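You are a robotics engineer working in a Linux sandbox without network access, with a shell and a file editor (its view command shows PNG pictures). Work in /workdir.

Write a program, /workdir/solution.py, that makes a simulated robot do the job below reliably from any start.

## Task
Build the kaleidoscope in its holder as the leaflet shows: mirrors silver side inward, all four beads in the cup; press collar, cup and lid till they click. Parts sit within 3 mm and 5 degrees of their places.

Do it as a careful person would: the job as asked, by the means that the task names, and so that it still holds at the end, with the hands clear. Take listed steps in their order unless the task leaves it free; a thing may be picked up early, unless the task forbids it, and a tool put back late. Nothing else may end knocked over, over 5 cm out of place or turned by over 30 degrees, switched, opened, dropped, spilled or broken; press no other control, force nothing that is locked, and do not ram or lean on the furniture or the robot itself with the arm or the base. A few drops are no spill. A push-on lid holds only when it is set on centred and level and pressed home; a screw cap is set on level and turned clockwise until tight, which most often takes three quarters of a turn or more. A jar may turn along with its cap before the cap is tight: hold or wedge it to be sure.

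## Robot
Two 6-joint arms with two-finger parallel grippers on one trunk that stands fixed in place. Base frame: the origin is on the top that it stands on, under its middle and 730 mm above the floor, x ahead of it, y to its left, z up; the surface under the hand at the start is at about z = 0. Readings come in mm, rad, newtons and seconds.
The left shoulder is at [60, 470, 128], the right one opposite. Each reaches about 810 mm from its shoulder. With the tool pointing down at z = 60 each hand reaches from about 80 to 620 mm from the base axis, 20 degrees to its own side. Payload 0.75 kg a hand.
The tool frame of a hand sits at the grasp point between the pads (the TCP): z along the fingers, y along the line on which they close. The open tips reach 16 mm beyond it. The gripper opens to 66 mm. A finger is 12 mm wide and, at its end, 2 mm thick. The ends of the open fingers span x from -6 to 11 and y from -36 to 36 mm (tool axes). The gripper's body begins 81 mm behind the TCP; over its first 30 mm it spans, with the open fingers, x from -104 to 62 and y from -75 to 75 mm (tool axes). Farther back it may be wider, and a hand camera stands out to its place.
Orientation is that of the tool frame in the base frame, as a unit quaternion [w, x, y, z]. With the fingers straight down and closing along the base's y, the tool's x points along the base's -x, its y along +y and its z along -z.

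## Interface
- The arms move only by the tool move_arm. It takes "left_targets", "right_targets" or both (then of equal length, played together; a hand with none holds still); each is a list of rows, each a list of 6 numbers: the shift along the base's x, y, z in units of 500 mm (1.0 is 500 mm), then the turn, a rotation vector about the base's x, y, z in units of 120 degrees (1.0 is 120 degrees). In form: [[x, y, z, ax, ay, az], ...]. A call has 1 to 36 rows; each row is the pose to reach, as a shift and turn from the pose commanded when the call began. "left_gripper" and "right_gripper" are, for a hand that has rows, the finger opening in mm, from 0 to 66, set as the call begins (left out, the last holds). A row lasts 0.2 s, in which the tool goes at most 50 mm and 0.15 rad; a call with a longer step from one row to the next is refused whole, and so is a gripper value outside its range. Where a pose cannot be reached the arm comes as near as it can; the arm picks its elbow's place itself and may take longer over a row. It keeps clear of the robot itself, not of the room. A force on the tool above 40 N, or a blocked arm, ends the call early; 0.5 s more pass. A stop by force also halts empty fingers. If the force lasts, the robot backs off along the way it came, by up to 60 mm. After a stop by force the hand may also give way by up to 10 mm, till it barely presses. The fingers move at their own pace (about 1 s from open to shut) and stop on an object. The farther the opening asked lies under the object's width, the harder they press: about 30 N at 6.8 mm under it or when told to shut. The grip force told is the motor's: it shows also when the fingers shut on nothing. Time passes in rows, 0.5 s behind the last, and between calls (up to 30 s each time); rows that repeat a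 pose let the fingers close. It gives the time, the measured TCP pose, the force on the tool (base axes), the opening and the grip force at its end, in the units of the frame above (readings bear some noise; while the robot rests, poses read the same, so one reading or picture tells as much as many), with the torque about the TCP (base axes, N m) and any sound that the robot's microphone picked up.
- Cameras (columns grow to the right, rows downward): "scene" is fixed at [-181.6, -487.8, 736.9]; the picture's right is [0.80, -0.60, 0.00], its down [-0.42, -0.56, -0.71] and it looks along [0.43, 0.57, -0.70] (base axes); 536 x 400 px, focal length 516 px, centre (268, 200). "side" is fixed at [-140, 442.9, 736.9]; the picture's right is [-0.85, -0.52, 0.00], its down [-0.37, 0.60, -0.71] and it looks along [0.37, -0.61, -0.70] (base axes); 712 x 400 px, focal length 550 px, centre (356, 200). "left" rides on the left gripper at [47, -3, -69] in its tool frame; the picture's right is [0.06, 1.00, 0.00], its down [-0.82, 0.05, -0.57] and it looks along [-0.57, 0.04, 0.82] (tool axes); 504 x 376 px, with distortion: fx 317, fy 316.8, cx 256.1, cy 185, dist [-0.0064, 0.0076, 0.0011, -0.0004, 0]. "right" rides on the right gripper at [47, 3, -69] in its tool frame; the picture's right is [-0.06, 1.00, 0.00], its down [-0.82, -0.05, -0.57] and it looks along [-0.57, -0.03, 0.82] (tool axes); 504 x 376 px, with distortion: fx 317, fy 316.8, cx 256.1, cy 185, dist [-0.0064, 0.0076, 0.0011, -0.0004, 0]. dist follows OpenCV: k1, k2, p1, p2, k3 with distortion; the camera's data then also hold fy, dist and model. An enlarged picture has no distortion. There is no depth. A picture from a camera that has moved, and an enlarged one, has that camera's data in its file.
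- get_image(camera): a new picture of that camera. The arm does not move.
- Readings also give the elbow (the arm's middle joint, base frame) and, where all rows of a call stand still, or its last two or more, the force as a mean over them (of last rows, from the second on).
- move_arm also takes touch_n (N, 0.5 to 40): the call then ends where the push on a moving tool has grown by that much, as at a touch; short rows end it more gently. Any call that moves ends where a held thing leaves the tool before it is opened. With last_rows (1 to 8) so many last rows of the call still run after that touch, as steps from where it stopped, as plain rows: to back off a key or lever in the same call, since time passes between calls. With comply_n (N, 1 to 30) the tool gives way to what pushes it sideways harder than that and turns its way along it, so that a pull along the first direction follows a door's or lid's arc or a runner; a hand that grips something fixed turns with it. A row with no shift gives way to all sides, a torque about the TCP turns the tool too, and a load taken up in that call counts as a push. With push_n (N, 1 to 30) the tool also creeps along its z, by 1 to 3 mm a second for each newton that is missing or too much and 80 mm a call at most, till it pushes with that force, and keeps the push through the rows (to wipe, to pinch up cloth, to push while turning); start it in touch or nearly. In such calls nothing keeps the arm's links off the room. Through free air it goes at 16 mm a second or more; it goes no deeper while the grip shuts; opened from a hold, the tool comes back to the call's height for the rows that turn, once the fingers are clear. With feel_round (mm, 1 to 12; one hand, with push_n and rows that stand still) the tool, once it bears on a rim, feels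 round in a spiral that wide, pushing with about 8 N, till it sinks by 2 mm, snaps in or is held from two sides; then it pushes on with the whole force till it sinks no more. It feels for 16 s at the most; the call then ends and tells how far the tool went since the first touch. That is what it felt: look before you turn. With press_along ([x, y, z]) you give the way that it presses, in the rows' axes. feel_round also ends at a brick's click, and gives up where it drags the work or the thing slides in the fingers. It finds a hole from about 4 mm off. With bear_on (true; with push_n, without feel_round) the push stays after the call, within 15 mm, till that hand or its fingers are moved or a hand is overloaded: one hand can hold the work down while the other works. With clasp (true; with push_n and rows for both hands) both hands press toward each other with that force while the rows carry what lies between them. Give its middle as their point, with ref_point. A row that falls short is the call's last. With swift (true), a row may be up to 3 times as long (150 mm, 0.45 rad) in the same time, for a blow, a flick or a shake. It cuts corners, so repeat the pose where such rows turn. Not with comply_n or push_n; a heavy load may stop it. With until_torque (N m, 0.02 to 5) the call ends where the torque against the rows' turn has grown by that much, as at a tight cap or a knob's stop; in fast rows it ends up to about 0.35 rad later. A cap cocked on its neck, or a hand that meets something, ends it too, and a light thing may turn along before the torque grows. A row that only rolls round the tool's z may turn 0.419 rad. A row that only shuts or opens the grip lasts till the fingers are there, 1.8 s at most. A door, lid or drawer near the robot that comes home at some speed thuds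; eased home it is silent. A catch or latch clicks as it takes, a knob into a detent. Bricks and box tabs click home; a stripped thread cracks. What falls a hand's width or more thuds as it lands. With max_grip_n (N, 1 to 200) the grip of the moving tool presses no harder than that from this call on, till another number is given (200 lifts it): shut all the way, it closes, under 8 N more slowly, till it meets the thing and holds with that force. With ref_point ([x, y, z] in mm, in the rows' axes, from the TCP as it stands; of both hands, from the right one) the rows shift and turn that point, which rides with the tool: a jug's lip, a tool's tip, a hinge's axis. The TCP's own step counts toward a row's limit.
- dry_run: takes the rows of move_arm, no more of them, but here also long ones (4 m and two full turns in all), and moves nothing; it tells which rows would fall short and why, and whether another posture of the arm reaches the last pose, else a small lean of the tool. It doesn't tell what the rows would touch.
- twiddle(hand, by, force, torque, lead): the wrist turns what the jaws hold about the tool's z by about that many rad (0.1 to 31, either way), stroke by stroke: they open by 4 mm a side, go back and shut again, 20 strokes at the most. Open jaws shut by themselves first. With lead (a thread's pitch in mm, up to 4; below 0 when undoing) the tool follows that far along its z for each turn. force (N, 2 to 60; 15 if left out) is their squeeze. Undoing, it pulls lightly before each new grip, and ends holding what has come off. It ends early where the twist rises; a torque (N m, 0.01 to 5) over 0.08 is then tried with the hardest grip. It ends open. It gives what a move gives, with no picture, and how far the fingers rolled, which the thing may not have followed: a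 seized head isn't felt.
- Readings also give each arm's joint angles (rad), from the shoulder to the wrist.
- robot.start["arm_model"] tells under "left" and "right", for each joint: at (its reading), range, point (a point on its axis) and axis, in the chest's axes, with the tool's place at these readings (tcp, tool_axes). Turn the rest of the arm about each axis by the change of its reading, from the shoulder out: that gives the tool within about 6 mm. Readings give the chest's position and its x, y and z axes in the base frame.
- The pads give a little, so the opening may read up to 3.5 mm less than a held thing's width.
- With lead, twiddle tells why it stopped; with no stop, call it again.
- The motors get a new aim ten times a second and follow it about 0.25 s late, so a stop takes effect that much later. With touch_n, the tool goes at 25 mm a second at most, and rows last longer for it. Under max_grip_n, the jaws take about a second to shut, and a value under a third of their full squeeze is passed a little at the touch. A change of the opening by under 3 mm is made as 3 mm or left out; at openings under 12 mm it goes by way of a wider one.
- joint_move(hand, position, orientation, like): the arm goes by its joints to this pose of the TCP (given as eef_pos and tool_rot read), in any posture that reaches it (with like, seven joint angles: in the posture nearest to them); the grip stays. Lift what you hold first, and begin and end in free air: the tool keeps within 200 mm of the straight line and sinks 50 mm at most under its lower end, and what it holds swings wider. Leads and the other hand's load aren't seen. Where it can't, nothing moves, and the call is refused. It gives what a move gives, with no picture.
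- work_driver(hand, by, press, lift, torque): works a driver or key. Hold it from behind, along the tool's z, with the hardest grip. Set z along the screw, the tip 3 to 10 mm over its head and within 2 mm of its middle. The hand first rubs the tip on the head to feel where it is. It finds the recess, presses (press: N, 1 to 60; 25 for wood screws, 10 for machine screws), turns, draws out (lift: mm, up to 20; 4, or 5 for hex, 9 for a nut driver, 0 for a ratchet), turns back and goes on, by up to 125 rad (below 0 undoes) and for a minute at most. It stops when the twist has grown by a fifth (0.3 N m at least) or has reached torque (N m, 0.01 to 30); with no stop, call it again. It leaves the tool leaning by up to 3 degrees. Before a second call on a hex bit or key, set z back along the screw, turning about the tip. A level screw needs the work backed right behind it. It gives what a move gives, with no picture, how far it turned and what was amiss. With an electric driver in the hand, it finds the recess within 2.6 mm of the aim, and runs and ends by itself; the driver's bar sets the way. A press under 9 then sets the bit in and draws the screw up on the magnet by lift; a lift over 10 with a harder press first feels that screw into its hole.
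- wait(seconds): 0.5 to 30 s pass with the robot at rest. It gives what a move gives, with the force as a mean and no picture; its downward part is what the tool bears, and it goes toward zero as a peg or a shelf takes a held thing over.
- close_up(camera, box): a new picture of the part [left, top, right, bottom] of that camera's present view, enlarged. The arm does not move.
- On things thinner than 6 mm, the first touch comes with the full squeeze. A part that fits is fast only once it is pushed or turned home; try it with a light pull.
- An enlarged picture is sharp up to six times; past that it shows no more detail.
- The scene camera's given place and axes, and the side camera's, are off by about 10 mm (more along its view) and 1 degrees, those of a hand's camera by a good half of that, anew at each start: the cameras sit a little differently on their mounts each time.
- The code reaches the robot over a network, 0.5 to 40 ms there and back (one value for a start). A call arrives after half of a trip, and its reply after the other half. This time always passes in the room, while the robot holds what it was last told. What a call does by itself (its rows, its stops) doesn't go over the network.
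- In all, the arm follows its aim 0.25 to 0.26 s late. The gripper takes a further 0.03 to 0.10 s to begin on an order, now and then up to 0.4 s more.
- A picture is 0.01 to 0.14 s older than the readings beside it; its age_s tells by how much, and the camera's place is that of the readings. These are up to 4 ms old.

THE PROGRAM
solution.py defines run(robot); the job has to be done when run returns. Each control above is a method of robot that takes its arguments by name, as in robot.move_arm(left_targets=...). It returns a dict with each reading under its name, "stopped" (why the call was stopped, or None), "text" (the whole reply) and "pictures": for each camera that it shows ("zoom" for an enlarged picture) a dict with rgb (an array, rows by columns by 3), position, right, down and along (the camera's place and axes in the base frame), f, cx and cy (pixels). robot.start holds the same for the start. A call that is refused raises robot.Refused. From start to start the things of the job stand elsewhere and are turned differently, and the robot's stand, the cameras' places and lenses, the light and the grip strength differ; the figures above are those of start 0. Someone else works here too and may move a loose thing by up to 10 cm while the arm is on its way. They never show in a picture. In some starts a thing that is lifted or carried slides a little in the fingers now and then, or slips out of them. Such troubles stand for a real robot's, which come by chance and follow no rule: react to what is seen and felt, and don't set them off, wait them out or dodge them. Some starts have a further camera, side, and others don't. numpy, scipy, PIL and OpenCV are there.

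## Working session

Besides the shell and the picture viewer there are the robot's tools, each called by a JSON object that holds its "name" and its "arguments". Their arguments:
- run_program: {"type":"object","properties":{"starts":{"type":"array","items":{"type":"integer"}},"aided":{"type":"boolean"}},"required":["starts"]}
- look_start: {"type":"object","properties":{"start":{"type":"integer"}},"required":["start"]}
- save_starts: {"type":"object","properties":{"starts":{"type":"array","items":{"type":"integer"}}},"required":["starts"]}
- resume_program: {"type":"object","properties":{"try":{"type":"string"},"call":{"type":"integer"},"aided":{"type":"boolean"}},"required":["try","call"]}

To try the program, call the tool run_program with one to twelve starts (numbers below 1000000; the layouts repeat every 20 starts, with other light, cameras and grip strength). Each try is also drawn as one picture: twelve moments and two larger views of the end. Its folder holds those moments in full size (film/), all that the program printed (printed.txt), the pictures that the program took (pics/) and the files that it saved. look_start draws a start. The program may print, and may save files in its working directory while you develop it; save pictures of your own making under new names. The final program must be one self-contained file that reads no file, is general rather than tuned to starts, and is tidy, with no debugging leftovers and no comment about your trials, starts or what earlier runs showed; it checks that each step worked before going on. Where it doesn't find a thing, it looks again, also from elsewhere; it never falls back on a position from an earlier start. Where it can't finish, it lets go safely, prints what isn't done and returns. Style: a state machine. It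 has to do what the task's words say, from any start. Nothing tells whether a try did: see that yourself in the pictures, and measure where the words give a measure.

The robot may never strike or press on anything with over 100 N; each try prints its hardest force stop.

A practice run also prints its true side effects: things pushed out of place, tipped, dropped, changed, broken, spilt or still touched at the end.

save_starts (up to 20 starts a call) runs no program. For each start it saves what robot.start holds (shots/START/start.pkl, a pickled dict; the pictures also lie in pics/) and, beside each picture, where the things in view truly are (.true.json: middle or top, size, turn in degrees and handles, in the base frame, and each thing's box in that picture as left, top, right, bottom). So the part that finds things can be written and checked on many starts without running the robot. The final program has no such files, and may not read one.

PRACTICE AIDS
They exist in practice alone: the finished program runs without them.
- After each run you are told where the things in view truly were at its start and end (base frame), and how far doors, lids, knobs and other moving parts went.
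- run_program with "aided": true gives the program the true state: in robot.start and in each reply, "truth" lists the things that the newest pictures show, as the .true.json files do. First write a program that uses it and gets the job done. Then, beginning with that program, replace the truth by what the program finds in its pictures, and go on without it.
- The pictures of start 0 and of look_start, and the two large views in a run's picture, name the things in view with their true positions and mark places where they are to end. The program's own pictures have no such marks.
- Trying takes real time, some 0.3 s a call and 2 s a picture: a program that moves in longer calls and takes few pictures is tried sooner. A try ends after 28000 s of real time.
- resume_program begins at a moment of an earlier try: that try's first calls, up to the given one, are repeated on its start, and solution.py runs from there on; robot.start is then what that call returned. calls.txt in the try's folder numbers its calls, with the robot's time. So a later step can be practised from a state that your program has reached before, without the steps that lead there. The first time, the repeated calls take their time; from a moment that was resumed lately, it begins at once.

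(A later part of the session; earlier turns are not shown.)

{"name": "run_program", "arguments": {"starts": [200,210,217,218,219,221,223,225], "aided": true}}

```text
start 200: the program ran to its end; ended at 590 s after 457 calls; force stops 0; side effects: none; picture: runs/023_start200/film.png
truly, at the start (base frame, mm): mirror strip middle [213.0, 185.0, 63.0], turned -90.0 degrees; mirror strip middle [213.0, 125.0, 63.0], turned -90.0 degrees; mirror strip middle [213.0, 65.0, 63.0], turned -90.0 degrees; faceted bead middle [128.0, -31.0, 20.0], turned -48.0 degrees; faceted bead middle [258.0, -59.0, 20.0], turned -7.0 degrees; faceted bead middle [88.0, -155.0, 20.0], turned 77.0 degrees; faceted bead middle [163.0, -249.0, 8.0], turned 132.0 degrees; tube collar middle [280.0, 82.0, 26.0], turned -156.0 degrees; bead cup middle [204.0, -131.0, 27.0], turned -166.0 degrees; frosted lid middle [240.0, -237.0, 16.0], turned -55.0 degrees; kaleidoscope leaflet middle [475.0, -20.0, 133.0], turned -94.0 degrees; kaleidoscope tube middle [183.0, -10.0, 58.0], turned -90.0 degrees; teal painting smock middle [399.0, -367.0, 24.0], its own corners (two of the hem, then the upper outer ends) [[412.0, -271.0, 5.0], [487.0, -453.0, 3.0], [424.0, -410.0, 8.0], [344.0, -373.0, 3.0]], the middle of its top edge [465.0, -343.0, 1.0], 20% lying open; kit board middle [163.0, -10.0, 19.0], turned -90.0 degrees; yellow painted t-shirt middle [396.0, 359.0, 32.0], its own corners (two of the hem, then the upper outer ends) [[317.0, 355.0, 1.0], [389.0, 363.0, 1.0], [445.0, 261.0, 1.0], [341.0, 436.0, 1.0]], the middle of its top edge [480.0, 337.0, 5.0], 20% lying open
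truly, at the end (base frame, mm): mirror strip middle [177.0, -19.0, 67.0], turned 150.0 degrees; mirror strip middle [177.0, 1.0, 67.0], turned 30.0 degrees; mirror strip middle [194.0, -9.0, 67.0], turned -90.0 degrees; faceted bead middle [193.0, -4.0, 132.0], turned -25.0 degrees; faceted bead middle [175.0, -20.0, 132.0], turned 137.0 degrees; faceted bead middle [178.0, 0.0, 132.0], turned 129.0 degrees; faceted bead middle [194.0, -19.0, 132.0], turned -70.0 degrees; tube collar middle [183.0, -9.0, 112.0], turned -49.0 degrees; bead cup middle [183.0, -9.0, 135.0], turned -90.0 degrees; frosted lid middle [183.0, -9.0, 147.0], turned 3.0 degrees; yellow painted t-shirt middle [396.0, 359.0, 32.0], its own corners (two of the hem, then the upper outer ends) [[317.0, 355.0, 1.0], [389.0, 363.0, 1.0], [445.0, 261.0, 1.0], [341.0, 436.0, 1.0]], the middle of its top edge [480.0, 337.0, 5.0], 20% lying open; teal painting smock middle [399.0, -367.0, 24.0], its own corners (two of the hem, then the upper outer ends) [[412.0, -271.0, 5.0], [487.0, -453.0, 3.0], [424.0, -410.0, 8.0], [344.0, -373.0, 3.0]], the middle of its top edge [465.0, -343.0, 1.0], 20% lying open; kaleidoscope tube middle [183.0, -9.0, 58.0], turned -90.0 degrees; kaleidoscope leaflet middle [475.0, -20.0, 133.0], turned -94.0 degrees
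The kaleidoscope is built.
built 10 1111111111 920s slid:mirror[-5.  1.  5.] slid:mirror[ 4. -0. -5.] slid:cup[0. 0. 7.] dry dry

start 210: the program ran to its end; ended at 600 s after 440 calls; force stops 0; side effects: none; picture: runs/023_start210/film.png
truly, at the start (base frame, mm): mirror strip middle [213.0, 235.0, 63.0], turned -90.0 degrees; mirror strip middle [213.0, 175.0, 63.0], turned -90.0 degrees; mirror strip middle [213.0, 115.0, 63.0], turned -90.0 degrees; faceted bead middle [83.0, 29.0, 20.0], turned -16.0 degrees; faceted bead middle [254.0, 10.0, 20.0], turned 78.0 degrees; faceted bead middle [124.0, -184.0, 20.0], turned -94.0 degrees; faceted bead middle [273.0, -84.0, 8.0], turned -180.0 degrees; tube collar middle [164.0, 130.0, 30.0], turned 167.0 degrees; bead cup middle [185.0, -55.0, 27.0], turned 57.0 degrees; frosted lid middle [208.0, -188.0, 18.0], turned -41.0 degrees; kaleidoscope tube middle [183.0, 40.0, 58.0], turned -90.0 degrees; kaleidoscope leaflet middle [491.0, 26.0, 133.0], turned -91.0 degrees; kit board middle [163.0, 40.0, 19.0], turned -90.0 degrees; yellow painted t-shirt middle [396.0, 409.0, 32.0], its own corners (two of the hem, then the upper outer ends) [[317.0, 405.0, 1.0], [389.0, 413.0, 1.0], [445.0, 311.0, 1.0], [341.0, 486.0, 1.0]], the middle of its top edge [480.0, 387.0, 5.0], 20% lying open; teal painting smock middle [399.0, -317.0, 24.0], its own corners (two of the hem, then the upper outer ends) [[412.0, -221.0, 5.0], [487.0, -403.0, 3.0], [423.0, -360.0, 8.0], [344.0, -323.0, 3.0]], the middle of its top edge [465.0, -293.0, 1.0], 20% lying open
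truly, at the end (base frame, mm): mirror strip middle [177.0, 31.0, 67.0], turned 150.0 degrees; mirror strip middle [177.0, 50.0, 67.0], turned 30.0 degrees; mirror strip middle [195.0, 40.0, 67.0], turned -90.0 degrees; faceted bead middle [196.0, 42.0, 132.0], turned -145.0 degrees; faceted bead middle [187.0, 26.0, 132.0], turned 63.0 degrees; faceted bead middle [183.0, 50.0, 132.0], turned 76.0 degrees; faceted bead middle [174.0, 37.0, 133.0], turned -125.0 degrees; tube collar middle [183.0, 40.0, 112.0], turned -59.0 degrees; bead cup middle [183.0, 40.0, 135.0], turned 11.0 degrees; frosted lid middle [183.0, 40.0, 147.0], turned 155.0 degrees; yellow painted t-shirt middle [396.0, 409.0, 32.0], its own corners (two of the hem, then the upper outer ends) [[317.0, 405.0, 1.0], [389.0, 413.0, 1.0], [445.0, 311.0, 1.0], [341.0, 486.0, 1.0]], the middle of its top edge [480.0, 387.0, 5.0], 20% lying open; teal painting smock middle [399.0, -317.0, 24.0], its own corners (two of the hem, then the upper outer ends) [[412.0, -221.0, 5.0], [487.0, -403.0, 3.0], [423.0, -360.0, 8.0], [344.0, -323.0, 3.0]], the middle of its top edge [465.0, -293.0, 1.0], 20% lying open; kaleidoscope tube middle [183.0, 40.0, 58.0], turned -90.0 degrees; kit board middle [163.0, 40.0, 19.0], turned -90.0 degrees
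The kaleidoscope is built.
built 10 1211111111 911s

start 217: the program ran to its end; ended at 588 s after 451 calls; force stops 0; side effects: none; picture: runs/023_start217/film.png
truly, at the start (base frame, mm): mirror strip middle [213.0, 235.0, 63.0], turned -90.0 degrees; mirror strip middle [213.0, 175.0, 63.0], turned -90.0 degrees; mirror strip middle [213.0, 115.0, 63.0], turned -90.0 degrees; faceted bead middle [103.0, 130.0, 20.0], turned -175.0 degrees; faceted bead middle [279.0, -146.0, 7.0], turned -91.0 degrees; faceted bead middle [161.0, 147.0, 20.0], turned -143.0 degrees; faceted bead middle [70.0, -178.0, 20.0], turned -45.0 degrees; tube collar middle [80.0, 222.0, 30.0], turned -116.0 degrees; bead cup middle [274.0, 127.0, 24.0], turned 23.0 degrees; frosted lid middle [167.0, -157.0, 18.0], turned -30.0 degrees; kaleidoscope leaflet middle [493.0, 27.0, 133.0], turned -88.0 degrees; yellow painted t-shirt middle [396.0, 409.0, 32.0], its own corners (two of the hem, then the upper outer ends) [[317.0, 405.0, 1.0], [389.0, 413.0, 1.0], [445.0, 311.0, 1.0], [341.0, 486.0, 1.0]], the middle of its top edge [480.0, 387.0, 5.0], 20% lying open; kaleidoscope tube middle [183.0, 40.0, 58.0], turned -90.0 degrees; teal painting smock middle [399.0, -317.0, 24.0], its own corners (two of the hem, then the upper outer ends) [[412.0, -221.0, 5.0], [487.0, -403.0, 3.0], [423.0, -360.0, 8.0], [344.0, -323.0, 3.0]], the middle of its top edge [465.0, -293.0, 1.0], 20% lying open; kit board middle [163.0, 40.0, 19.0], turned -90.0 degrees
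truly, at the end (base frame, mm): mirror strip middle [177.0, 31.0, 67.0], turned 148.0 degrees; mirror strip middle [178.0, 51.0, 67.0], turned 28.0 degrees; mirror strip middle [195.0, 40.0, 67.0], turned -92.0 degrees; faceted bead middle [193.0, 40.0, 132.0], turned 116.0 degrees; faceted bead middle [183.0, 51.0, 132.0], turned -153.0 degrees; faceted bead middle [182.0, 30.0, 132.0], turned 83.0 degrees; faceted bead middle [170.0, 40.0, 132.0], turned 29.0 degrees; tube collar middle [183.0, 41.0, 112.0], turned -57.0 degrees; bead cup middle [183.0, 41.0, 135.0], turned 124.0 degrees; frosted lid middle [183.0, 41.0, 147.0], turned 44.0 degrees; yellow painted t-shirt middle [396.0, 409.0, 32.0], its own corners (two of the hem, then the upper outer ends) [[317.0, 405.0, 1.0], [389.0, 413.0, 1.0], [445.0, 311.0, 1.0], [341.0, 486.0, 1.0]], the middle of its top edge [480.0, 387.0, 5.0], 20% lying open; teal painting smock middle [399.0, -317.0, 24.0], its own corners (two of the hem, then the upper outer ends) [[412.0, -221.0, 5.0], [487.0, -403.0, 3.0], [423.0, -360.0, 8.0], [344.0, -323.0, 3.0]], the middle of its top edge [465.0, -293.0, 1.0], 20% lying open; kaleidoscope tube middle [183.0, 41.0, 58.0], turned -92.0 degrees; kit board middle [163.0, 40.0, 19.0], turned -90.0 degrees; kaleidoscope leaflet middle [493.0, 27.0, 133.0], turned -88.0 degrees
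The kaleidoscope is built.
built 10 1121111111 935s

start 218: the program ran to its end; ended at 612 s after 471 calls; force stops 0; side effects: none; picture: runs/023_start218/film.png
truly, at the start (base frame, mm): mirror strip middle [213.0, 235.0, 63.0], turned -90.0 degrees; mirror strip middle [213.0, 175.0, 63.0], turned -90.0 degrees; mirror strip middle [213.0, 115.0, 63.0], turned -90.0 degrees; faceted bead middle [81.0, 115.0, 20.0], turned -11.0 degrees; faceted bead middle [169.0, 115.0, 20.0], turned -67.0 degrees; faceted bead middle [88.0, 155.0, 20.0], turned 92.0 degrees; faceted bead middle [92.0, -87.0, 20.0], turned -23.0 degrees; tube collar middle [150.0, 214.0, 30.0], turned -140.0 degrees; bead cup middle [188.0, -42.0, 27.0], turned -85.0 degrees; frosted lid middle [242.0, -135.0, 18.0], turned 16.0 degrees; kaleidoscope leaflet middle [439.0, 15.0, 133.0], turned -92.0 degrees; kaleidoscope tube middle [183.0, 40.0, 58.0], turned -90.0 degrees; yellow painted t-shirt middle [396.0, 409.0, 32.0], its own corners (two of the hem, then the upper outer ends) [[317.0, 405.0, 1.0], [389.0, 413.0, 1.0], [445.0, 311.0, 1.0], [341.0, 486.0, 1.0]], the middle of its top edge [480.0, 387.0, 5.0], 20% lying open; kit board middle [163.0, 40.0, 19.0], turned -90.0 degrees; teal painting smock middle [399.0, -317.0, 24.0], its own corners (two of the hem, then the upper outer ends) [[412.0, -221.0, 5.0], [487.0, -403.0, 3.0], [424.0, -360.0, 8.0], [344.0, -323.0, 3.0]], the middle of its top edge [465.0, -293.0, 1.0], 20% lying open
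truly, at the end (base frame, mm): mirror strip middle [177.0, 30.0, 67.0], turned 151.0 degrees; mirror strip middle [177.0, 49.0, 67.0], turned 31.0 degrees; mirror strip middle [195.0, 40.0, 67.0], turned -89.0 degrees; faceted bead middle [192.0, 38.0, 132.0], turned -154.0 degrees; faceted bead middle [186.0, 53.0, 132.0], turned 57.0 degrees; faceted bead middle [182.0, 26.0, 132.0], turned 11.0 degrees; faceted bead middle [172.0, 40.0, 132.0], turned 150.0 degrees; tube collar middle [183.0, 40.0, 112.0], turned 8.0 degrees; bead cup middle [183.0, 40.0, 135.0], turned -145.0 degrees; frosted lid middle [183.0, 40.0, 147.0], turned -134.0 degrees; yellow painted t-shirt middle [396.0, 409.0, 32.0], its own corners (two of the hem, then the upper outer ends) [[317.0, 405.0, 1.0], [389.0, 413.0, 1.0], [445.0, 311.0, 1.0], [341.0, 486.0, 1.0]], the middle of its top edge [480.0, 387.0, 5.0], 20% lying open; teal painting smock middle [399.0, -317.0, 24.0], its own corners (two of the hem, then the upper outer ends) [[412.0, -221.0, 5.0], [487.0, -403.0, 3.0], [424.0, -360.0, 8.0], [344.0, -323.0, 3.0]], the middle of its top edge [465.0, -293.0, 1.0], 20% lying open; kaleidoscope tube middle [183.0, 40.0, 58.0], turned -89.0 degrees; kit board middle [163.0, 40.0, 19.0], turned -90.0 degrees; kaleidoscope leaflet middle [439.0, 15.0, 133.0], turned -92.0 degrees
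The kaleidoscope is built.
built 10 2111111111 981s dry dry dry dry dry dry dry dry

start 219: the program ran to its end; ended at 706 s after 531 calls; force stops 0; side effects: none; picture: runs/023_start219/film.png
truly, at the start (base frame, mm): mirror strip middle [213.0, 235.0, 63.0], turned -90.0 degrees; mirror strip middle [213.0, 175.0, 63.0], turned -90.0 degrees; mirror strip middle [213.0, 115.0, 63.0], turned -90.0 degrees; faceted bead middle [53.0, 130.0, 8.0], turned 131.0 degrees; faceted bead middle [79.0, -78.0, 20.0], turned -175.0 degrees; faceted bead middle [166.0, 118.0, 20.0], turned -79.0 degrees; faceted bead middle [251.0, 51.0, 20.0], turned -149.0 degrees; tube collar middle [117.0, 236.0, 30.0], turned -149.0 degrees; bead cup middle [273.0, 115.0, 24.0], turned -165.0 degrees; frosted lid middle [232.0, -184.0, 18.0], turned -98.0 degrees; kaleidoscope tube middle [183.0, 40.0, 58.0], turned -90.0 degrees; yellow painted t-shirt middle [396.0, 409.0, 32.0], its own corners (two of the hem, then the upper outer ends) [[317.0, 405.0, 1.0], [389.0, 413.0, 1.0], [445.0, 311.0, 1.0], [341.0, 486.0, 1.0]], the middle of its top edge [480.0, 387.0, 5.0], 20% lying open; kaleidoscope leaflet middle [478.0, 40.0, 133.0], turned -91.0 degrees; kit board middle [163.0, 40.0, 19.0], turned -90.0 degrees; teal painting smock middle [399.0, -317.0, 24.0], its own corners (two of the hem, then the upper outer ends) [[412.0, -221.0, 5.0], [487.0, -403.0, 3.0], [423.0, -360.0, 8.0], [344.0, -323.0, 3.0]], the middle of its top edge [465.0, -293.0, 1.0], 20% lying open
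truly, at the end (base frame, mm): mirror strip middle [177.0, 30.0, 67.0], turned 151.0 degrees; mirror strip middle [177.0, 50.0, 67.0], turned 31.0 degrees; mirror strip middle [195.0, 40.0, 67.0], turned -89.0 degrees; faceted bead middle [194.0, 41.0, 132.0], turned -132.0 degrees; faceted bead middle [188.0, 27.0, 132.0], turned -95.0 degrees; faceted bead middle [182.0, 53.0, 132.0], turned 172.0 degrees; faceted bead middle [171.0, 39.0, 132.0], turned -100.0 degrees; tube collar middle [183.0, 40.0, 112.0], turned -1.0 degrees; bead cup middle [183.0, 40.0, 135.0], turned -61.0 degrees; frosted lid middle [183.0, 40.0, 147.0], turned -23.0 degrees; yellow painted t-shirt middle [396.0, 409.0, 32.0], its own corners (two of the hem, then the upper outer ends) [[317.0, 405.0, 1.0], [389.0, 413.0, 1.0], [445.0, 311.0, 1.0], [341.0, 486.0, 1.0]], the middle of its top edge [480.0, 387.0, 5.0], 20% lying open; teal painting smock middle [399.0, -317.0, 24.0], its own corners (two of the hem, then the upper outer ends) [[412.0, -221.0, 5.0], [487.0, -403.0, 3.0], [423.0, -360.0, 8.0], [344.0, -323.0, 3.0]], the middle of its top edge [465.0, -293.0, 1.0], 20% lying open; kaleidoscope tube middle [183.0, 40.0, 58.0], turned -89.0 degrees; kit board middle [163.0, 40.0, 19.0], turned -90.0 degrees; kaleidoscope leaflet middle [478.0, 40.0, 133.0], turned -91.0 degrees
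The kaleidoscope is built.
built 10 1121111611 1076s dry dry dry dry dry dry dry dry dry dry dry dry dry dry dry look_around:orange bead

start 221: the program ran to its end; ended at 610 s after 475 calls; force stops 0; side effects: none; picture: runs/023_start221/film.png
truly, at the start (base frame, mm): mirror strip middle [213.0, 235.0, 63.0], turned -90.0 degrees; mirror strip middle [213.0, 175.0, 63.0], turned -90.0 degrees; mirror strip middle [213.0, 115.0, 63.0], turned -90.0 degrees; faceted bead middle [109.0, 92.0, 20.0], turned -43.0 degrees; faceted bead middle [299.0, 20.0, 8.0], turned -112.0 degrees; faceted bead middle [160.0, -142.0, 20.0], turned 132.0 degrees; faceted bead middle [99.0, -62.0, 20.0], turned 87.0 degrees; tube collar middle [97.0, 249.0, 30.0], turned 144.0 degrees; bead cup middle [208.0, -55.0, 27.0], turned 90.0 degrees; frosted lid middle [227.0, -155.0, 18.0], turned 28.0 degrees; kaleidoscope leaflet middle [443.0, 43.0, 133.0], turned -96.0 degrees; kaleidoscope tube middle [183.0, 40.0, 58.0], turned -90.0 degrees; yellow painted t-shirt middle [396.0, 409.0, 32.0], its own corners (two of the hem, then the upper outer ends) [[317.0, 405.0, 1.0], [389.0, 413.0, 1.0], [445.0, 311.0, 1.0], [341.0, 486.0, 1.0]], the middle of its top edge [480.0, 387.0, 5.0], 20% lying open; kit board middle [163.0, 40.0, 19.0], turned -90.0 degrees; teal painting smock middle [399.0, -317.0, 24.0], its own corners (two of the hem, then the upper outer ends) [[412.0, -221.0, 5.0], [487.0, -403.0, 3.0], [423.0, -360.0, 8.0], [344.0, -323.0, 3.0]], the middle of its top edge [465.0, -293.0, 1.0], 20% lying open
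truly, at the end (base frame, mm): mirror strip middle [177.0, 30.0, 67.0], turned 150.0 degrees; mirror strip middle [178.0, 50.0, 67.0], turned 30.0 degrees; mirror strip middle [194.0, 40.0, 67.0], turned -90.0 degrees; faceted bead middle [193.0, 40.0, 132.0], turned 48.0 degrees; faceted bead middle [184.0, 52.0, 132.0], turned -46.0 degrees; faceted bead middle [170.0, 41.0, 132.0], turned -146.0 degrees; faceted bead middle [184.0, 27.0, 133.0], turned 36.0 degrees; tube collar middle [183.0, 40.0, 112.0], turned -50.0 degrees; bead cup middle [183.0, 40.0, 135.0], turned 30.0 degrees; frosted lid middle [183.0, 40.0, 147.0], turned 102.0 degrees; yellow painted t-shirt middle [396.0, 409.0, 32.0], its own corners (two of the hem, then the upper outer ends) [[317.0, 405.0, 1.0], [389.0, 413.0, 1.0], [445.0, 311.0, 1.0], [341.0, 486.0, 1.0]], the middle of its top edge [480.0, 387.0, 5.0], 20% lying open; teal painting smock middle [399.0, -317.0, 24.0], its own corners (two of the hem, then the upper outer ends) [[412.0, -221.0, 5.0], [487.0, -403.0, 3.0], [423.0, -360.0, 8.0], [344.0, -323.0, 3.0]], the middle of its top edge [465.0, -293.0, 1.0], 20% lying open; kaleidoscope tube middle [183.0, 40.0, 58.0], turned -90.0 degrees; kaleidoscope leaflet middle [443.0, 43.0, 133.0], turned -96.0 degrees; kit board middle [163.0, 40.0, 19.0], turned -90.0 degrees
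The kaleidoscope is built.
built 10 1111111121 930s dry dry dry dry dry dry dry dry

start 223: the program ran to its end; ended at 685 s after 511 calls; force stops 0; side effects: none; picture: runs/023_start223/film.png
truly, at the start (base frame, mm): mirror strip middle [213.0, 235.0, 63.0], turned -90.0 degrees; mirror strip middle [213.0, 175.0, 63.0], turned -90.0 degrees; mirror strip middle [213.0, 115.0, 63.0], turned -90.0 degrees; faceted bead middle [133.0, 110.0, 20.0], turned 32.0 degrees; faceted bead middle [251.0, 118.0, 20.0], turned -22.0 degrees; faceted bead middle [180.0, 105.0, 20.0], turned -38.0 degrees; faceted bead middle [133.0, -89.0, 20.0], turned 101.0 degrees; tube collar middle [99.0, 269.0, 30.0], turned 79.0 degrees; bead cup middle [252.0, -58.0, 27.0], turned 114.0 degrees; frosted lid middle [188.0, -181.0, 18.0], turned 172.0 degrees; kaleidoscope tube middle [183.0, 40.0, 58.0], turned -90.0 degrees; kaleidoscope leaflet middle [490.0, 4.0, 133.0], turned -89.0 degrees; kit board middle [163.0, 40.0, 19.0], turned -90.0 degrees; yellow painted t-shirt middle [396.0, 409.0, 32.0], its own corners (two of the hem, then the upper outer ends) [[317.0, 405.0, 1.0], [389.0, 413.0, 1.0], [445.0, 311.0, 1.0], [341.0, 486.0, 1.0]], the middle of its top edge [480.0, 387.0, 5.0], 20% lying open; teal painting smock middle [399.0, -317.0, 24.0], its own corners (two of the hem, then the upper outer ends) [[412.0, -221.0, 5.0], [487.0, -403.0, 3.0], [423.0, -360.0, 8.0], [344.0, -323.0, 3.0]], the middle of its top edge [465.0, -293.0, 1.0], 20% lying open
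truly, at the end (base frame, mm): mirror strip middle [178.0, 29.0, 67.0], turned 151.0 degrees; mirror strip middle [177.0, 49.0, 67.0], turned 31.0 degrees; mirror strip middle [194.0, 40.0, 67.0], turned -89.0 degrees; faceted bead middle [193.0, 32.0, 133.0], turned -133.0 degrees; faceted bead middle [192.0, 49.0, 132.0], turned -61.0 degrees; faceted bead middle [173.0, 35.0, 132.0], turned 165.0 degrees; faceted bead middle [176.0, 50.0, 132.0], turned -119.0 degrees; tube collar middle [183.0, 40.0, 112.0], turned -128.0 degrees; bead cup middle [183.0, 40.0, 135.0], turned 114.0 degrees; frosted lid middle [183.0, 40.0, 147.0], turned -113.0 degrees; yellow painted t-shirt middle [396.0, 409.0, 32.0], its own corners (two of the hem, then the upper outer ends) [[317.0, 405.0, 1.0], [389.0, 413.0, 1.0], [445.0, 311.0, 1.0], [341.0, 486.0, 1.0]], the middle of its top edge [480.0, 387.0, 5.0], 20% lying open; teal painting smock middle [399.0, -317.0, 24.0], its own corners (two of the hem, then the upper outer ends) [[412.0, -221.0, 5.0], [487.0, -403.0, 3.0], [423.0, -360.0, 8.0], [344.0, -323.0, 3.0]], the middle of its top edge [465.0, -293.0, 1.0], 20% lying open; kaleidoscope tube middle [183.0, 40.0, 58.0], turned -89.0 degrees; kit board middle [163.0, 40.0, 19.0], turned -90.0 degrees
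The kaleidoscope is built.
built 10 1121111311 1099s dry dry dry dry dry dry dry dry dry dry dry look_around:orange bead

start 225: the program ran to its end; ended at 300 s after 225 calls; force stops 0; side effects: none; picture: runs/023_start225/film.png
truly, at the start (base frame, mm): mirror strip middle [213.0, 235.0, 63.0], turned -90.0 degrees; mirror strip middle [213.0, 175.0, 63.0], turned -90.0 degrees; mirror strip middle [213.0, 115.0, 63.0], turned -90.0 degrees; faceted bead middle [138.0, 123.0, 20.0], turned -123.0 degrees; faceted bead middle [78.0, -135.0, 20.0], turned -176.0 degrees; faceted bead middle [202.0, -90.0, 20.0], turned 67.0 degrees; faceted bead middle [151.0, -138.0, 20.0], turned -55.0 degrees; tube collar middle [157.0, 284.0, 26.0], turned -147.0 degrees; bead cup middle [272.0, 5.0, 24.0], turned 70.0 degrees; frosted lid middle [242.0, -148.0, 18.0], turned 75.0 degrees; kaleidoscope leaflet middle [454.0, 52.0, 133.0], turned -98.0 degrees; kaleidoscope tube middle [183.0, 40.0, 58.0], turned -90.0 degrees; kit board middle [163.0, 40.0, 19.0], turned -90.0 degrees; teal painting smock middle [399.0, -317.0, 24.0], its own corners (two of the hem, then the upper outer ends) [[412.0, -221.0, 5.0], [487.0, -403.0, 3.0], [424.0, -360.0, 8.0], [344.0, -323.0, 3.0]], the middle of its top edge [465.0, -293.0, 1.0], 20% lying open; yellow painted t-shirt middle [396.0, 409.0, 32.0], its own corners (two of the hem, then the upper outer ends) [[317.0, 405.0, 1.0], [389.0, 413.0, 1.0], [445.0, 311.0, 1.0], [341.0, 486.0, 1.0]], the middle of its top edge [480.0, 387.0, 5.0], 20% lying open
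truly, at the end (base frame, mm): mirror strip middle [177.0, 30.0, 67.0], turned 151.0 degrees; mirror strip middle [177.0, 50.0, 67.0], turned 31.0 degrees; mirror strip middle [194.0, 41.0, 67.0], turned -90.0 degrees; faceted bead middle [138.0, 123.0, 20.0], turned -123.0 degrees; faceted bead middle [78.0, -135.0, 20.0], turned -176.0 degrees; faceted bead middle [202.0, -90.0, 20.0], turned 67.0 degrees; faceted bead middle [151.0, -138.0, 20.0], turned -55.0 degrees; tube collar middle [183.0, 40.0, 112.0], turned -37.0 degrees; bead cup middle [273.0, 5.0, 24.0], turned 70.0 degrees; frosted lid middle [242.0, -148.0, 18.0], turned 75.0 degrees; yellow painted t-shirt middle [396.0, 409.0, 32.0], its own corners (two of the hem, then the upper outer ends) [[317.0, 405.0, 1.0], [389.0, 413.0, 1.0], [445.0, 311.0, 1.0], [341.0, 486.0, 1.0]], the middle of its top edge [480.0, 387.0, 5.0], 20% lying open; teal painting smock middle [399.0, -317.0, 24.0], its own corners (two of the hem, then the upper outer ends) [[412.0, -221.0, 5.0], [487.0, -403.0, 3.0], [424.0, -360.0, 8.0], [344.0, -323.0, 3.0]], the middle of its top edge [465.0, -293.0, 1.0], 20% lying open; kaleidoscope tube middle [183.0, 40.0, 58.0], turned -89.0 degrees; kaleidoscope leaflet middle [454.0, 52.0, 133.0], turned -98.0 degrees; kit board middle [163.0, 40.0, 19.0], turned -90.0 degrees
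Giving up: the cup cannot be reached
Not done: cup, red bead, green bead, orange bead, purple bead, lid
built 4 1111200000 436s dry dry dry dry dry dry dry dry
```

```bash
cd /workdir; wc -l src/*.py; cat src/a_geometry.py src/d_arm.py
```

```text
   86 src/a_geometry.py
  246 src/b_edges.py
  131 src/c_kit.py
  335 src/d_arm.py
  235 src/e_parts.py
  128 src/f_plan.py
  464 src/g_job.py
   15 src/h_run.py
 1640 total
"""Builds the bead kaleidoscope: mirrors, collar, cup, beads, lid.

The arms' readings are off by degrees, so every picture of a hand camera is fitted to a model of
the kit. Those fits train a model of each arm's true pose, and all fine moves are aimed with it.
Lengths are in mm, angles in rad, and a pose is a 4 x 4 matrix.
"""
import copy
import itertools
from collections import namedtuple

import cv2
import numpy as np
from scipy.spatial.transform import Rotation

X, Y, Z = np.eye(3)
DEG = np.pi / 180


# ---------------------------------------------------------------- geometry

def unit(v):
    v = np.asarray(v, float)
    return v / np.maximum(np.linalg.norm(v, axis=-1, keepdims=True), 1e-12)


def rot(vector):
    return cv2.Rodrigues(np.array(vector, float))[0]


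def rotvec(matrix):
    return Rotation.from_matrix(matrix).as_rotvec()


def pose(position=(0, 0, 0), rotation=np.eye(3)):
    out = np.eye(4)
    out[:3, :3], out[:3, 3] = rotation, position
    return out


def inv(a):
    return pose(-a[:3, :3].T @ a[:3, 3], a[:3, :3].T)


def carry(a, points):
    return np.asarray(points, float) @ a[:3, :3].T + a[:3, 3]


def shifted(a, shift):
    return pose(a[:3, 3] + shift, a[:3, :3])


def nudged(a, step):
    """The pose after a shift and a turn about its own origin, both in the outer axes."""
    return pose(a[:3, 3] + step[:3], rot(step[3:6]) @ a[:3, :3])


def gap(a, b):
    """The step that nudges b to a."""
    return np.r_[a[:3, 3] - b[:3, 3], rotvec(a[:3, :3] @ b[:3, :3].T)]


def swing(a, b):
    """The least rotation that takes direction a to direction b."""
    axis = np.cross(unit(a), unit(b))
    return rot(unit(axis) * np.arctan2(np.linalg.norm(axis), unit(a) @ unit(b)))


def angle_between(a, b):
    return float(np.arccos(np.clip(unit(a) @ unit(b), -1, 1)))


def heading(angle):
    angle = np.asarray(angle, float)
    return np.stack([np.cos(angle), np.sin(angle), 0 * angle], -1)


def weights(shift, turn):
    """Information matrix of a pose known to that many mm and rad (one number or three each)."""
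    return np.diag(1 / np.r_[np.broadcast_to(shift, 3), np.broadcast_to(turn, 3)] ** 2.0)


def moved_weights(info, offset):
    """The same information about a pose whose origin lies that far from the present one."""
    slope = np.eye(6)
    slope[:3, 3:] = np.cross(offset, np.eye(3)).T
    return slope.T @ info @ slope


# ---------------------------------------------------------------- one arm

JOINTS = [0, 1, 3, 4, 5, 6]
FRICTION_BAND = np.array([2.0, 10.5, 6.5, 2.8, 4.0, 3.5]) * 1e-3
SAG_PER_LEVER = np.array([0, -35, -28, 0, 0, 0]) * 1e-6
ELBOW_LIMIT = 535.0
PRESS_FORCES = (9, 14, 18, 22, 26, 30)
ROW_UNITS = np.repeat([500, 120 * DEG], 3)


class Stopped(Exception):
    """A move ended early, or could not be made."""


class Chain:
    """The arm as its motors read it, in the base frame."""

    def __init__(self, start, hand):
        model = start["arm_model"][hand]
        chest = pose(start["chest position"], np.array(start["chest axes"]).T)
        self.home = np.array(model["at"])[JOINTS]
        self.limits = np.array(model["range"])[JOINTS]
        self.points = carry(chest, np.array(model["point"])[JOINTS])
        self.axes = unit(np.array(model["axis"])[JOINTS] @ chest[:3, :3].T)
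        self.tool = chest @ pose(model["tcp"], Rotation.from_matrix(np.array(model["tool_axes"]).T).as_matrix())

    def forward(self, joints, end=np.eye(4)):
        """The pose of a frame fixed to the tool, and its slope with the joints."""
        link, axes, points = np.eye(4), np.empty((6, 3)), np.empty((6, 3))
        for j, (axis, point) in enumerate(zip(self.axes, self.points)):
            axes[j], points[j] = link[:3, :3] @ axis, link[:3, :3] @ point + link[:3, 3]
            turn = rot(axis * (joints[j] - self.home[j]))
            link = link @ pose(point - turn @ point, turn)
        place = link @ self.tool @ end
        return place, np.r_[np.cross(axes, place[:3, 3] - points).T, axes.T]

    def elbow(self, joints):
        point = self.points[2]
        for j in (1, 0):
            point = self.points[j] + rot(self.axes[j] * (joints[j] - self.home[j])) @ (point - self.points[j])
        return point


def solve_joints(forward, target, joints):
    """Newton's method; None where the target is out of reach."""
    scale = np.array([1, 1, 1, 200, 200, 200.0])
    for _ in range(40):
        place, slope = forward(joints)
        miss, slope = gap(target, place) * scale, slope * scale[:, None]
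        if np.abs(miss).max() < 0.02:
            return joints
        step = np.linalg.solve(slope.T @ slope + 4 * np.eye(6), slope.T @ miss)
        joints = joints + step * min(1, 0.5 / np.abs(step).max())
    return None


class TrueArm:
    """Where the fingertips truly are in kit axes, learnt from pictures.

    The terms are the stand's pose, the tip's pose on the wrist, and each joint's offset, sag and
    gain. What they leave over is taken as a smooth function of the joints.
    """

    SPREAD = np.r_[[20] * 3, np.array([1, 1, 4]) * DEG, [1.5] * 3, [0.4 * DEG] * 3,
                   [2.5 * DEG] * 6, [0.7 * DEG] * 6, [0.4 * DEG] * 6]
    REST = np.r_[[0.4] * 3, [0.12 * DEG] * 3] ** 2
    NOISE = np.r_[[0.12] * 3, [0.04 * DEG] * 3] ** 2
    REST_RANGE = np.array([0.25, 0.25, 0.4, 0.3, 0.4, 1.0])

    def __init__(self, chain, stand):
        self.chain, self.stand = chain, stand
        self.terms = np.zeros(30)
        self.seen, self.rest = [], np.zeros((0, 6))

    def base(self):
        return nudged(self.stand, self.terms[:6])

    def by_terms(self, joints):
        """The tip's pose, and its slopes with the joints and with the terms."""
        _, _, offset, sag, gain = self.terms.reshape(5, 6)
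        lever, travel = self.chain.forward(joints)[1][2] / 300, joints - self.chain.home
        base = self.base()
        place, slope = self.chain.forward(joints + offset + sag * lever + gain * travel, nudged(TIP, self.terms[6:12]))
        place, slope = base @ place, np.kron(np.eye(2), base[:3, :3]) @ slope
        by_stand = np.eye(6)
        by_stand[:3, 3:] = np.cross(np.eye(3), place[:3, 3] - base[:3, 3]).T
        return place, slope, np.c_[by_stand, np.kron(np.eye(2), place[:3, :3]), slope, slope * lever, slope * travel]

    def elbow(self, joints):
        return carry(self.base(), self.chain.elbow(joints + self.terms[12:18]))

    def likeness(self, joints):
        known = np.array([seen[0] for seen in self.seen]).reshape(-1, 6)
        return np.exp(-0.5 * np.sum(((known - joints) / self.REST_RANGE) ** 2, 1))

    def forward(self, joints):
        place, slope, _ = self.by_terms(joints)
        return nudged(place, self.likeness(joints) @ self.rest), slope

    def learn(self, joints, place, info, doubt):
        spread = np.linalg.inv(info + weights(30, 0.1)) + np.diag(self.NOISE) * doubt ** 2
        self.seen = self.seen[:8] + self.seen[8:][-50:] + [(joints, place, spread)]
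        together = np.kron([self.likeness(seen[0]) for seen in self.seen], np.diag(self.REST))
        for k, seen in enumerate(self.seen):
            together[6 * k:6 * k + 6, 6 * k:6 * k + 6] += seen[2]
        trust = np.linalg.inv(together)
        for _ in range(3 if len(self.seen) < 6 else 1):
            guesses = [self.by_terms(seen[0]) for seen in self.seen]
            miss = np.concatenate([gap(seen[1], guess[0]) for seen, guess in zip(self.seen, guesses)])
            slope = np.concatenate([guess[2] for guess in guesses])
            step = np.linalg.solve(slope.T @ trust @ slope + np.diag(self.SPREAD ** -2.0),
                                   slope.T @ trust @ miss - self.terms / self.SPREAD ** 2)
            self.terms = self.terms + step
        self.rest = (trust @ (miss - slope @ step)).reshape(-1, 6) * self.REST


class Arm:
    """Moves one hand to true poses of its fingertips, against the friction of the joints."""

    def __init__(self, robot, hand):
        self.robot, self.hand = robot, hand
        self.chain = Chain(robot.start, hand)
        self.side = np.sign(self.chain.points[0][1])
        self.true = TrueArm(self.chain, np.eye(4))
        self.clicked = False
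        self.read(robot.start)
        self.command = self.chain.forward(self.joints)[0]
        self.lag = np.zeros(6)
        self.mount = inv(self.command @ TIP) @ View(robot.start["pictures"][hand]).pose

    def read(self, reply):
        self.reply = reply
        joints = np.array(reply[self.hand + "_joint angles"])[JOINTS]
        place, slope = self.chain.forward(joints)
        miss = reply[self.hand + "_eef_pos"] - place[:3, 3]
        self.joints = joints + np.linalg.solve(slope[:3].T @ slope[:3] + 300.0 ** 2 * np.eye(6), slope[:3].T @ miss)
        self.opening = reply[self.hand + "_gripper_width"]
        self.clicked |= any(sound in str(reply.get("heard")) for sound in ("snap", "click"))

    def tip(self):
        return self.true.forward(self.joints)[0]

    def posture_for(self, target, least_bend=0.4):
        """Joints that put the tip there, with the elbow up and the wrist not flipped, or None."""
        local = inv(self.true.base()) @ target
        wrist = local[:3, 3] - 216 * local[:3, 2] - self.chain.points[0]
        out = self.chain.points[4] - self.chain.points[0]
        seed = np.array([0, 0.4, 1.2, 0, 1.55, 0])
        seed[0] = self.chain.home[0] + self.chain.axes[0][2] * np.angle(complex(*wrist[:2]) / complex(*out[:2]))
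        place, slope = self.chain.forward(seed)
        seed[5] = np.clip(Rotation.from_matrix(place[:3, :3].T @ local[:3, :3]).as_euler("ZYX")[0]
                          * np.sign(slope[3:, 5] @ place[:3, 2]), -3, 3)
        joints = solve_joints(self.true.forward, target, seed)
        if joints is None:
            return None
        joints[5] = (joints[5] + np.pi) % (2 * np.pi) - np.pi
        inside = np.all(joints > self.chain.limits[:, 0] + 0.08) and np.all(joints < self.chain.limits[:, 1] - 0.08)
        bent = joints[2] > least_bend and joints[4] > 0.25
        return joints if inside and bent and self.true.elbow(joints)[1] < ELBOW_LIMIT else None

    def send(self, places, hold=1, **options):
        """Plays commanded poses of the TCP, split into calls."""
        dense, last = [], self.command
        for place in places:
            step = gap(place, last)
            count = int(max(np.linalg.norm(step[:3]) / 45, np.linalg.norm(step[3:]) / 0.14)) + 1
            dense += [nudged(last, step * k / count) for k in range(1, count + 1)]
            last = place
        dense += [last] * hold
        while dense:
            steps = [gap(place, self.command) for place in dense[:36]]
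            count = next((k for k, step in enumerate(steps) if np.linalg.norm(step[3:]) > 2), len(steps))
            rows = [(step / ROW_UNITS).tolist() for step in steps[:count]]
            reply = self.robot.move_arm(**{self.hand + "_targets": rows}, **options)
            self.command, dense = dense[count - 1], dense[count:]
            self.read(reply)
            if reply["stopped"] or "out of reach" in reply["text"]:
                self.command = self.chain.forward(self.joints)[0]
                raise Stopped(reply["stopped"] or "a row fell short")

    def may_follow(self, postures):
        """Whether the robot, which keeps clear of itself, would go through these postures."""
        places = [self.chain.forward(joints - self.rest_offset(joints))[0] for joints in postures]
        rows = [(gap(place, self.command) / ROW_UNITS).tolist() for place in places[::-(len(places) // 36 + 1)][::-1]]
        return "fall short" not in self.robot.dry_run(**{self.hand + "_targets": rows})["text"]

    def relax(self):
        """Commands the pose where the arm is, so that it presses on nothing, as a whole pose."""
        self.command = self.chain.forward(self.joints - self.rest_offset(self.joints))[0]
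        self.anchor()

    def anchor(self):
        """Gives the present command anew as a whole pose, so that later rows start from a known one."""
        turn = Rotation.from_matrix(self.command[:3, :3]).as_quat()
        self.read(self.robot.joint_move(hand=self.hand, position=self.command[:3, 3].tolist(),
                                        orientation=np.roll(turn, 1).tolist(), like=self.reply[self.hand + "_joint angles"]))

    def rest_offset(self, joints):
        """How far from their command the joints would rest without friction."""
        return self.lag + SAG_PER_LEVER * self.chain.forward(joints)[1][2]

    def commanded_joints(self):
        joints = solve_joints(self.chain.forward, self.command, self.joints)
        return self.joints - self.rest_offset(self.joints) if joints is None else joints

    def follow(self, postures):
        """Goes through the postures, leading each joint by its friction."""
        places, last = [], self.joints
        lead, way, run = self.commanded_joints() + self.rest_offset(last) - last, np.zeros(6), np.zeros(6)
        for joints in postures:
            step = joints - last
            run = np.where(run * step < 0, 0, run) + step
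            way = np.where(np.abs(run) > 0.3 * FRICTION_BAND, np.sign(run), way)
            lead = np.where(way != 0, way * FRICTION_BAND, lead.clip(-FRICTION_BAND, FRICTION_BAND))
            places.append(self.chain.forward(joints - self.rest_offset(joints) + lead)[0])
            last = joints
        self.send(places)
        self.lag = (self.lag + 0.35 * (self.joints - last).clip(-0.006, 0.006)).clip(-0.01, 0.01)

    def line_to(self, target, step=12.0):
        start = self.tip()
        whole = gap(target, start)
        count = int(max(np.linalg.norm(whole[:3]) / step, np.linalg.norm(whole[3:]) / 0.1)) + 1
        postures = [self.joints]
        for k in range(1, count + 1):
            postures.append(solve_joints(self.true.forward, nudged(start, whole * k / count), postures[-1]))
            if postures[-1] is None:
                raise Stopped("out of reach")
        self.follow(postures[1:])

    def rise_to(self, height, step=12.0):
        """Goes straight up till the tip is seen to be that high."""
        for _ in range(3):
            if self.tip()[2, 3] > height - 3:
                return
            self.line_to(shifted(self.tip(), (height - self.tip()[2, 3]) * Z), step)
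        if self.tip()[2, 3] < height - 6:
            raise Stopped("the hand does not come up")

    def sweep(self, first, last):
        """Postures that take the tip straight from one posture to the other, while the joints turn evenly."""
        start, end = (self.true.forward(joints)[0][:3, 3] for joints in (first, last))
        count = int(max(np.linalg.norm(end - start) / 30, np.abs(last - first).max() / 0.13)) + 1
        postures = []
        for share in np.arange(1, count + 1) / count:
            joints = first + share * (last - first)
            place = pose(start + share * (end - start), self.true.forward(joints)[0][:3, :3])
            straight = solve_joints(self.true.forward, place, joints)
            postures.append(joints if straight is None or straight[2] < 0.4 else straight)
        return postures

    def sweep_to(self, goal):
        self.follow(self.sweep(self.joints, goal))

    def settle(self, target, point, way, tolerance, rounds=12):
        """Brings a point of the hand in line with its place in the target, by the waist and the wrist alone."""
        across = np.eye(3) - np.outer(way, way)
        for _ in range(rounds):
            place, slope = self.true.forward(self.joints)
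            miss = across @ (carry(target, point) - carry(place, point))
            if np.linalg.norm(miss) < tolerance:
                return
            slope = across @ (slope[:3] + np.cross(slope[3:].T, place[:3, :3] @ point).T)
            step = np.zeros(6)
            step[[0, 4]] = np.linalg.lstsq(slope[:, [0, 4]], miss, rcond=None)[0]
            self.follow([self.joints + 0.8 * step.clip(-0.03, 0.03)])

    def grip(self, opening):
        self.send([self.command], hold=5, **{self.hand + "_gripper": float(opening)})

    def press_down(self, lowest):
        """Presses ever harder till something clicks or the tip sinks to that height, then eases off."""
        down = self.chain.forward(self.joints)[0][:3, :3] @ self.tip()[:3, :3].T @ -Z
        for force in PRESS_FORCES:
            if self.clicked or self.tip()[2, 3] < lowest:
                break
            try:
                self.send([self.command], hold=7, push_n=force, press_along=down.tolist())
            except Stopped:
                break
        self.relax()

    def picture(self, middle=None, size=None):
        """A view from the hand's camera; with a middle and a size in mm, a close-up of that spot."""
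        camera = self.tip() @ self.mount
        if middle is None:
            view = View(self.robot.get_image(camera=self.hand)["pictures"][self.hand])
        else:
            whole = View(self.robot.start["pictures"][self.hand])
            whole.pose = camera
            shape = np.array([whole.width, whole.height], float)
            half = shape * np.clip(size * whole.f / carry(inv(camera), middle)[2] / whole.height, 1 / 6, 1) / 2
            centre = np.clip(whole.project(middle), half, shape - half)
            box = np.r_[centre - half, centre + half].round().tolist()
            view = View(self.robot.close_up(camera=self.hand, box=box)["pictures"]["zoom"])
        view.joints, view.opening = self.joints, self.opening
        self.place_view(view)
        return view

    def place_view(self, view, margin=0.7):
        """Gives a view of this hand its pose in kit axes, and masks the fingers in it."""
        view.pose, view.free = self.mount, np.ones_like(view.free)
        for side in (-1, 1):
            corners = finger_corners(view.opening, side, 36, 62)
            corners += margin * np.array([[1, 0, 1], [1, 0, 1], [1, -side, 1], [0, -side, 0], [0, -side, 0]])
            outline = view.project(np.r_[corners, [corners[-1] + 150 * side * Y, corners[0] + 150 * side * Y]])
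            cv2.fillPoly(view.free, [outline.round().astype(np.int32)], 0)
        view.pose = self.true.forward(view.joints)[0] @ self.mount

    def learn_from(self, view, capped=False):
        """Fits the kit in a view of this hand, and so corrects the view's pose and the arm's model."""
        def model(eye):
            return kit_edges(eye, capped)

        def attempt(camera, prior, reaches):
            view.pose = camera
            fit = fit_pose(model, [view], np.eye(4), prior, reaches)
            return fit, inv(fit.pose) @ camera

        expected, trained = view.pose, len(self.true.seen) >= 3
        tries = [attempt(expected, weights(3, 0.7 * DEG), (7, 3))] if trained else []
        if not trained or tries[0][0].share < 0.55:
            view.pose = expected
            aims = aim_candidates(model, np.eye(4), view, (3 if self.true.seen else 10) * DEG, 5 * DEG)
            tries += [attempt(aim, weights(30, 5 * DEG), (14, 7, 3)) for aim in aims]
        fit, camera = max(tries, key=lambda item: item[0].found, default=(None, None))
        view.pose = expected
        if fit is None or fit.found < 60 or fit.share < 0.5:
            return None
        tip = camera @ inv(self.mount)
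        self.true.learn(view.joints, tip, moved_weights(fit.info, tip[:3, 3]) / 0.6 ** 2, 1 + 60 * max(0, 0.78 - fit.share))
        view.pose = self.true.forward(view.joints)[0] @ self.mount
        return fit
```

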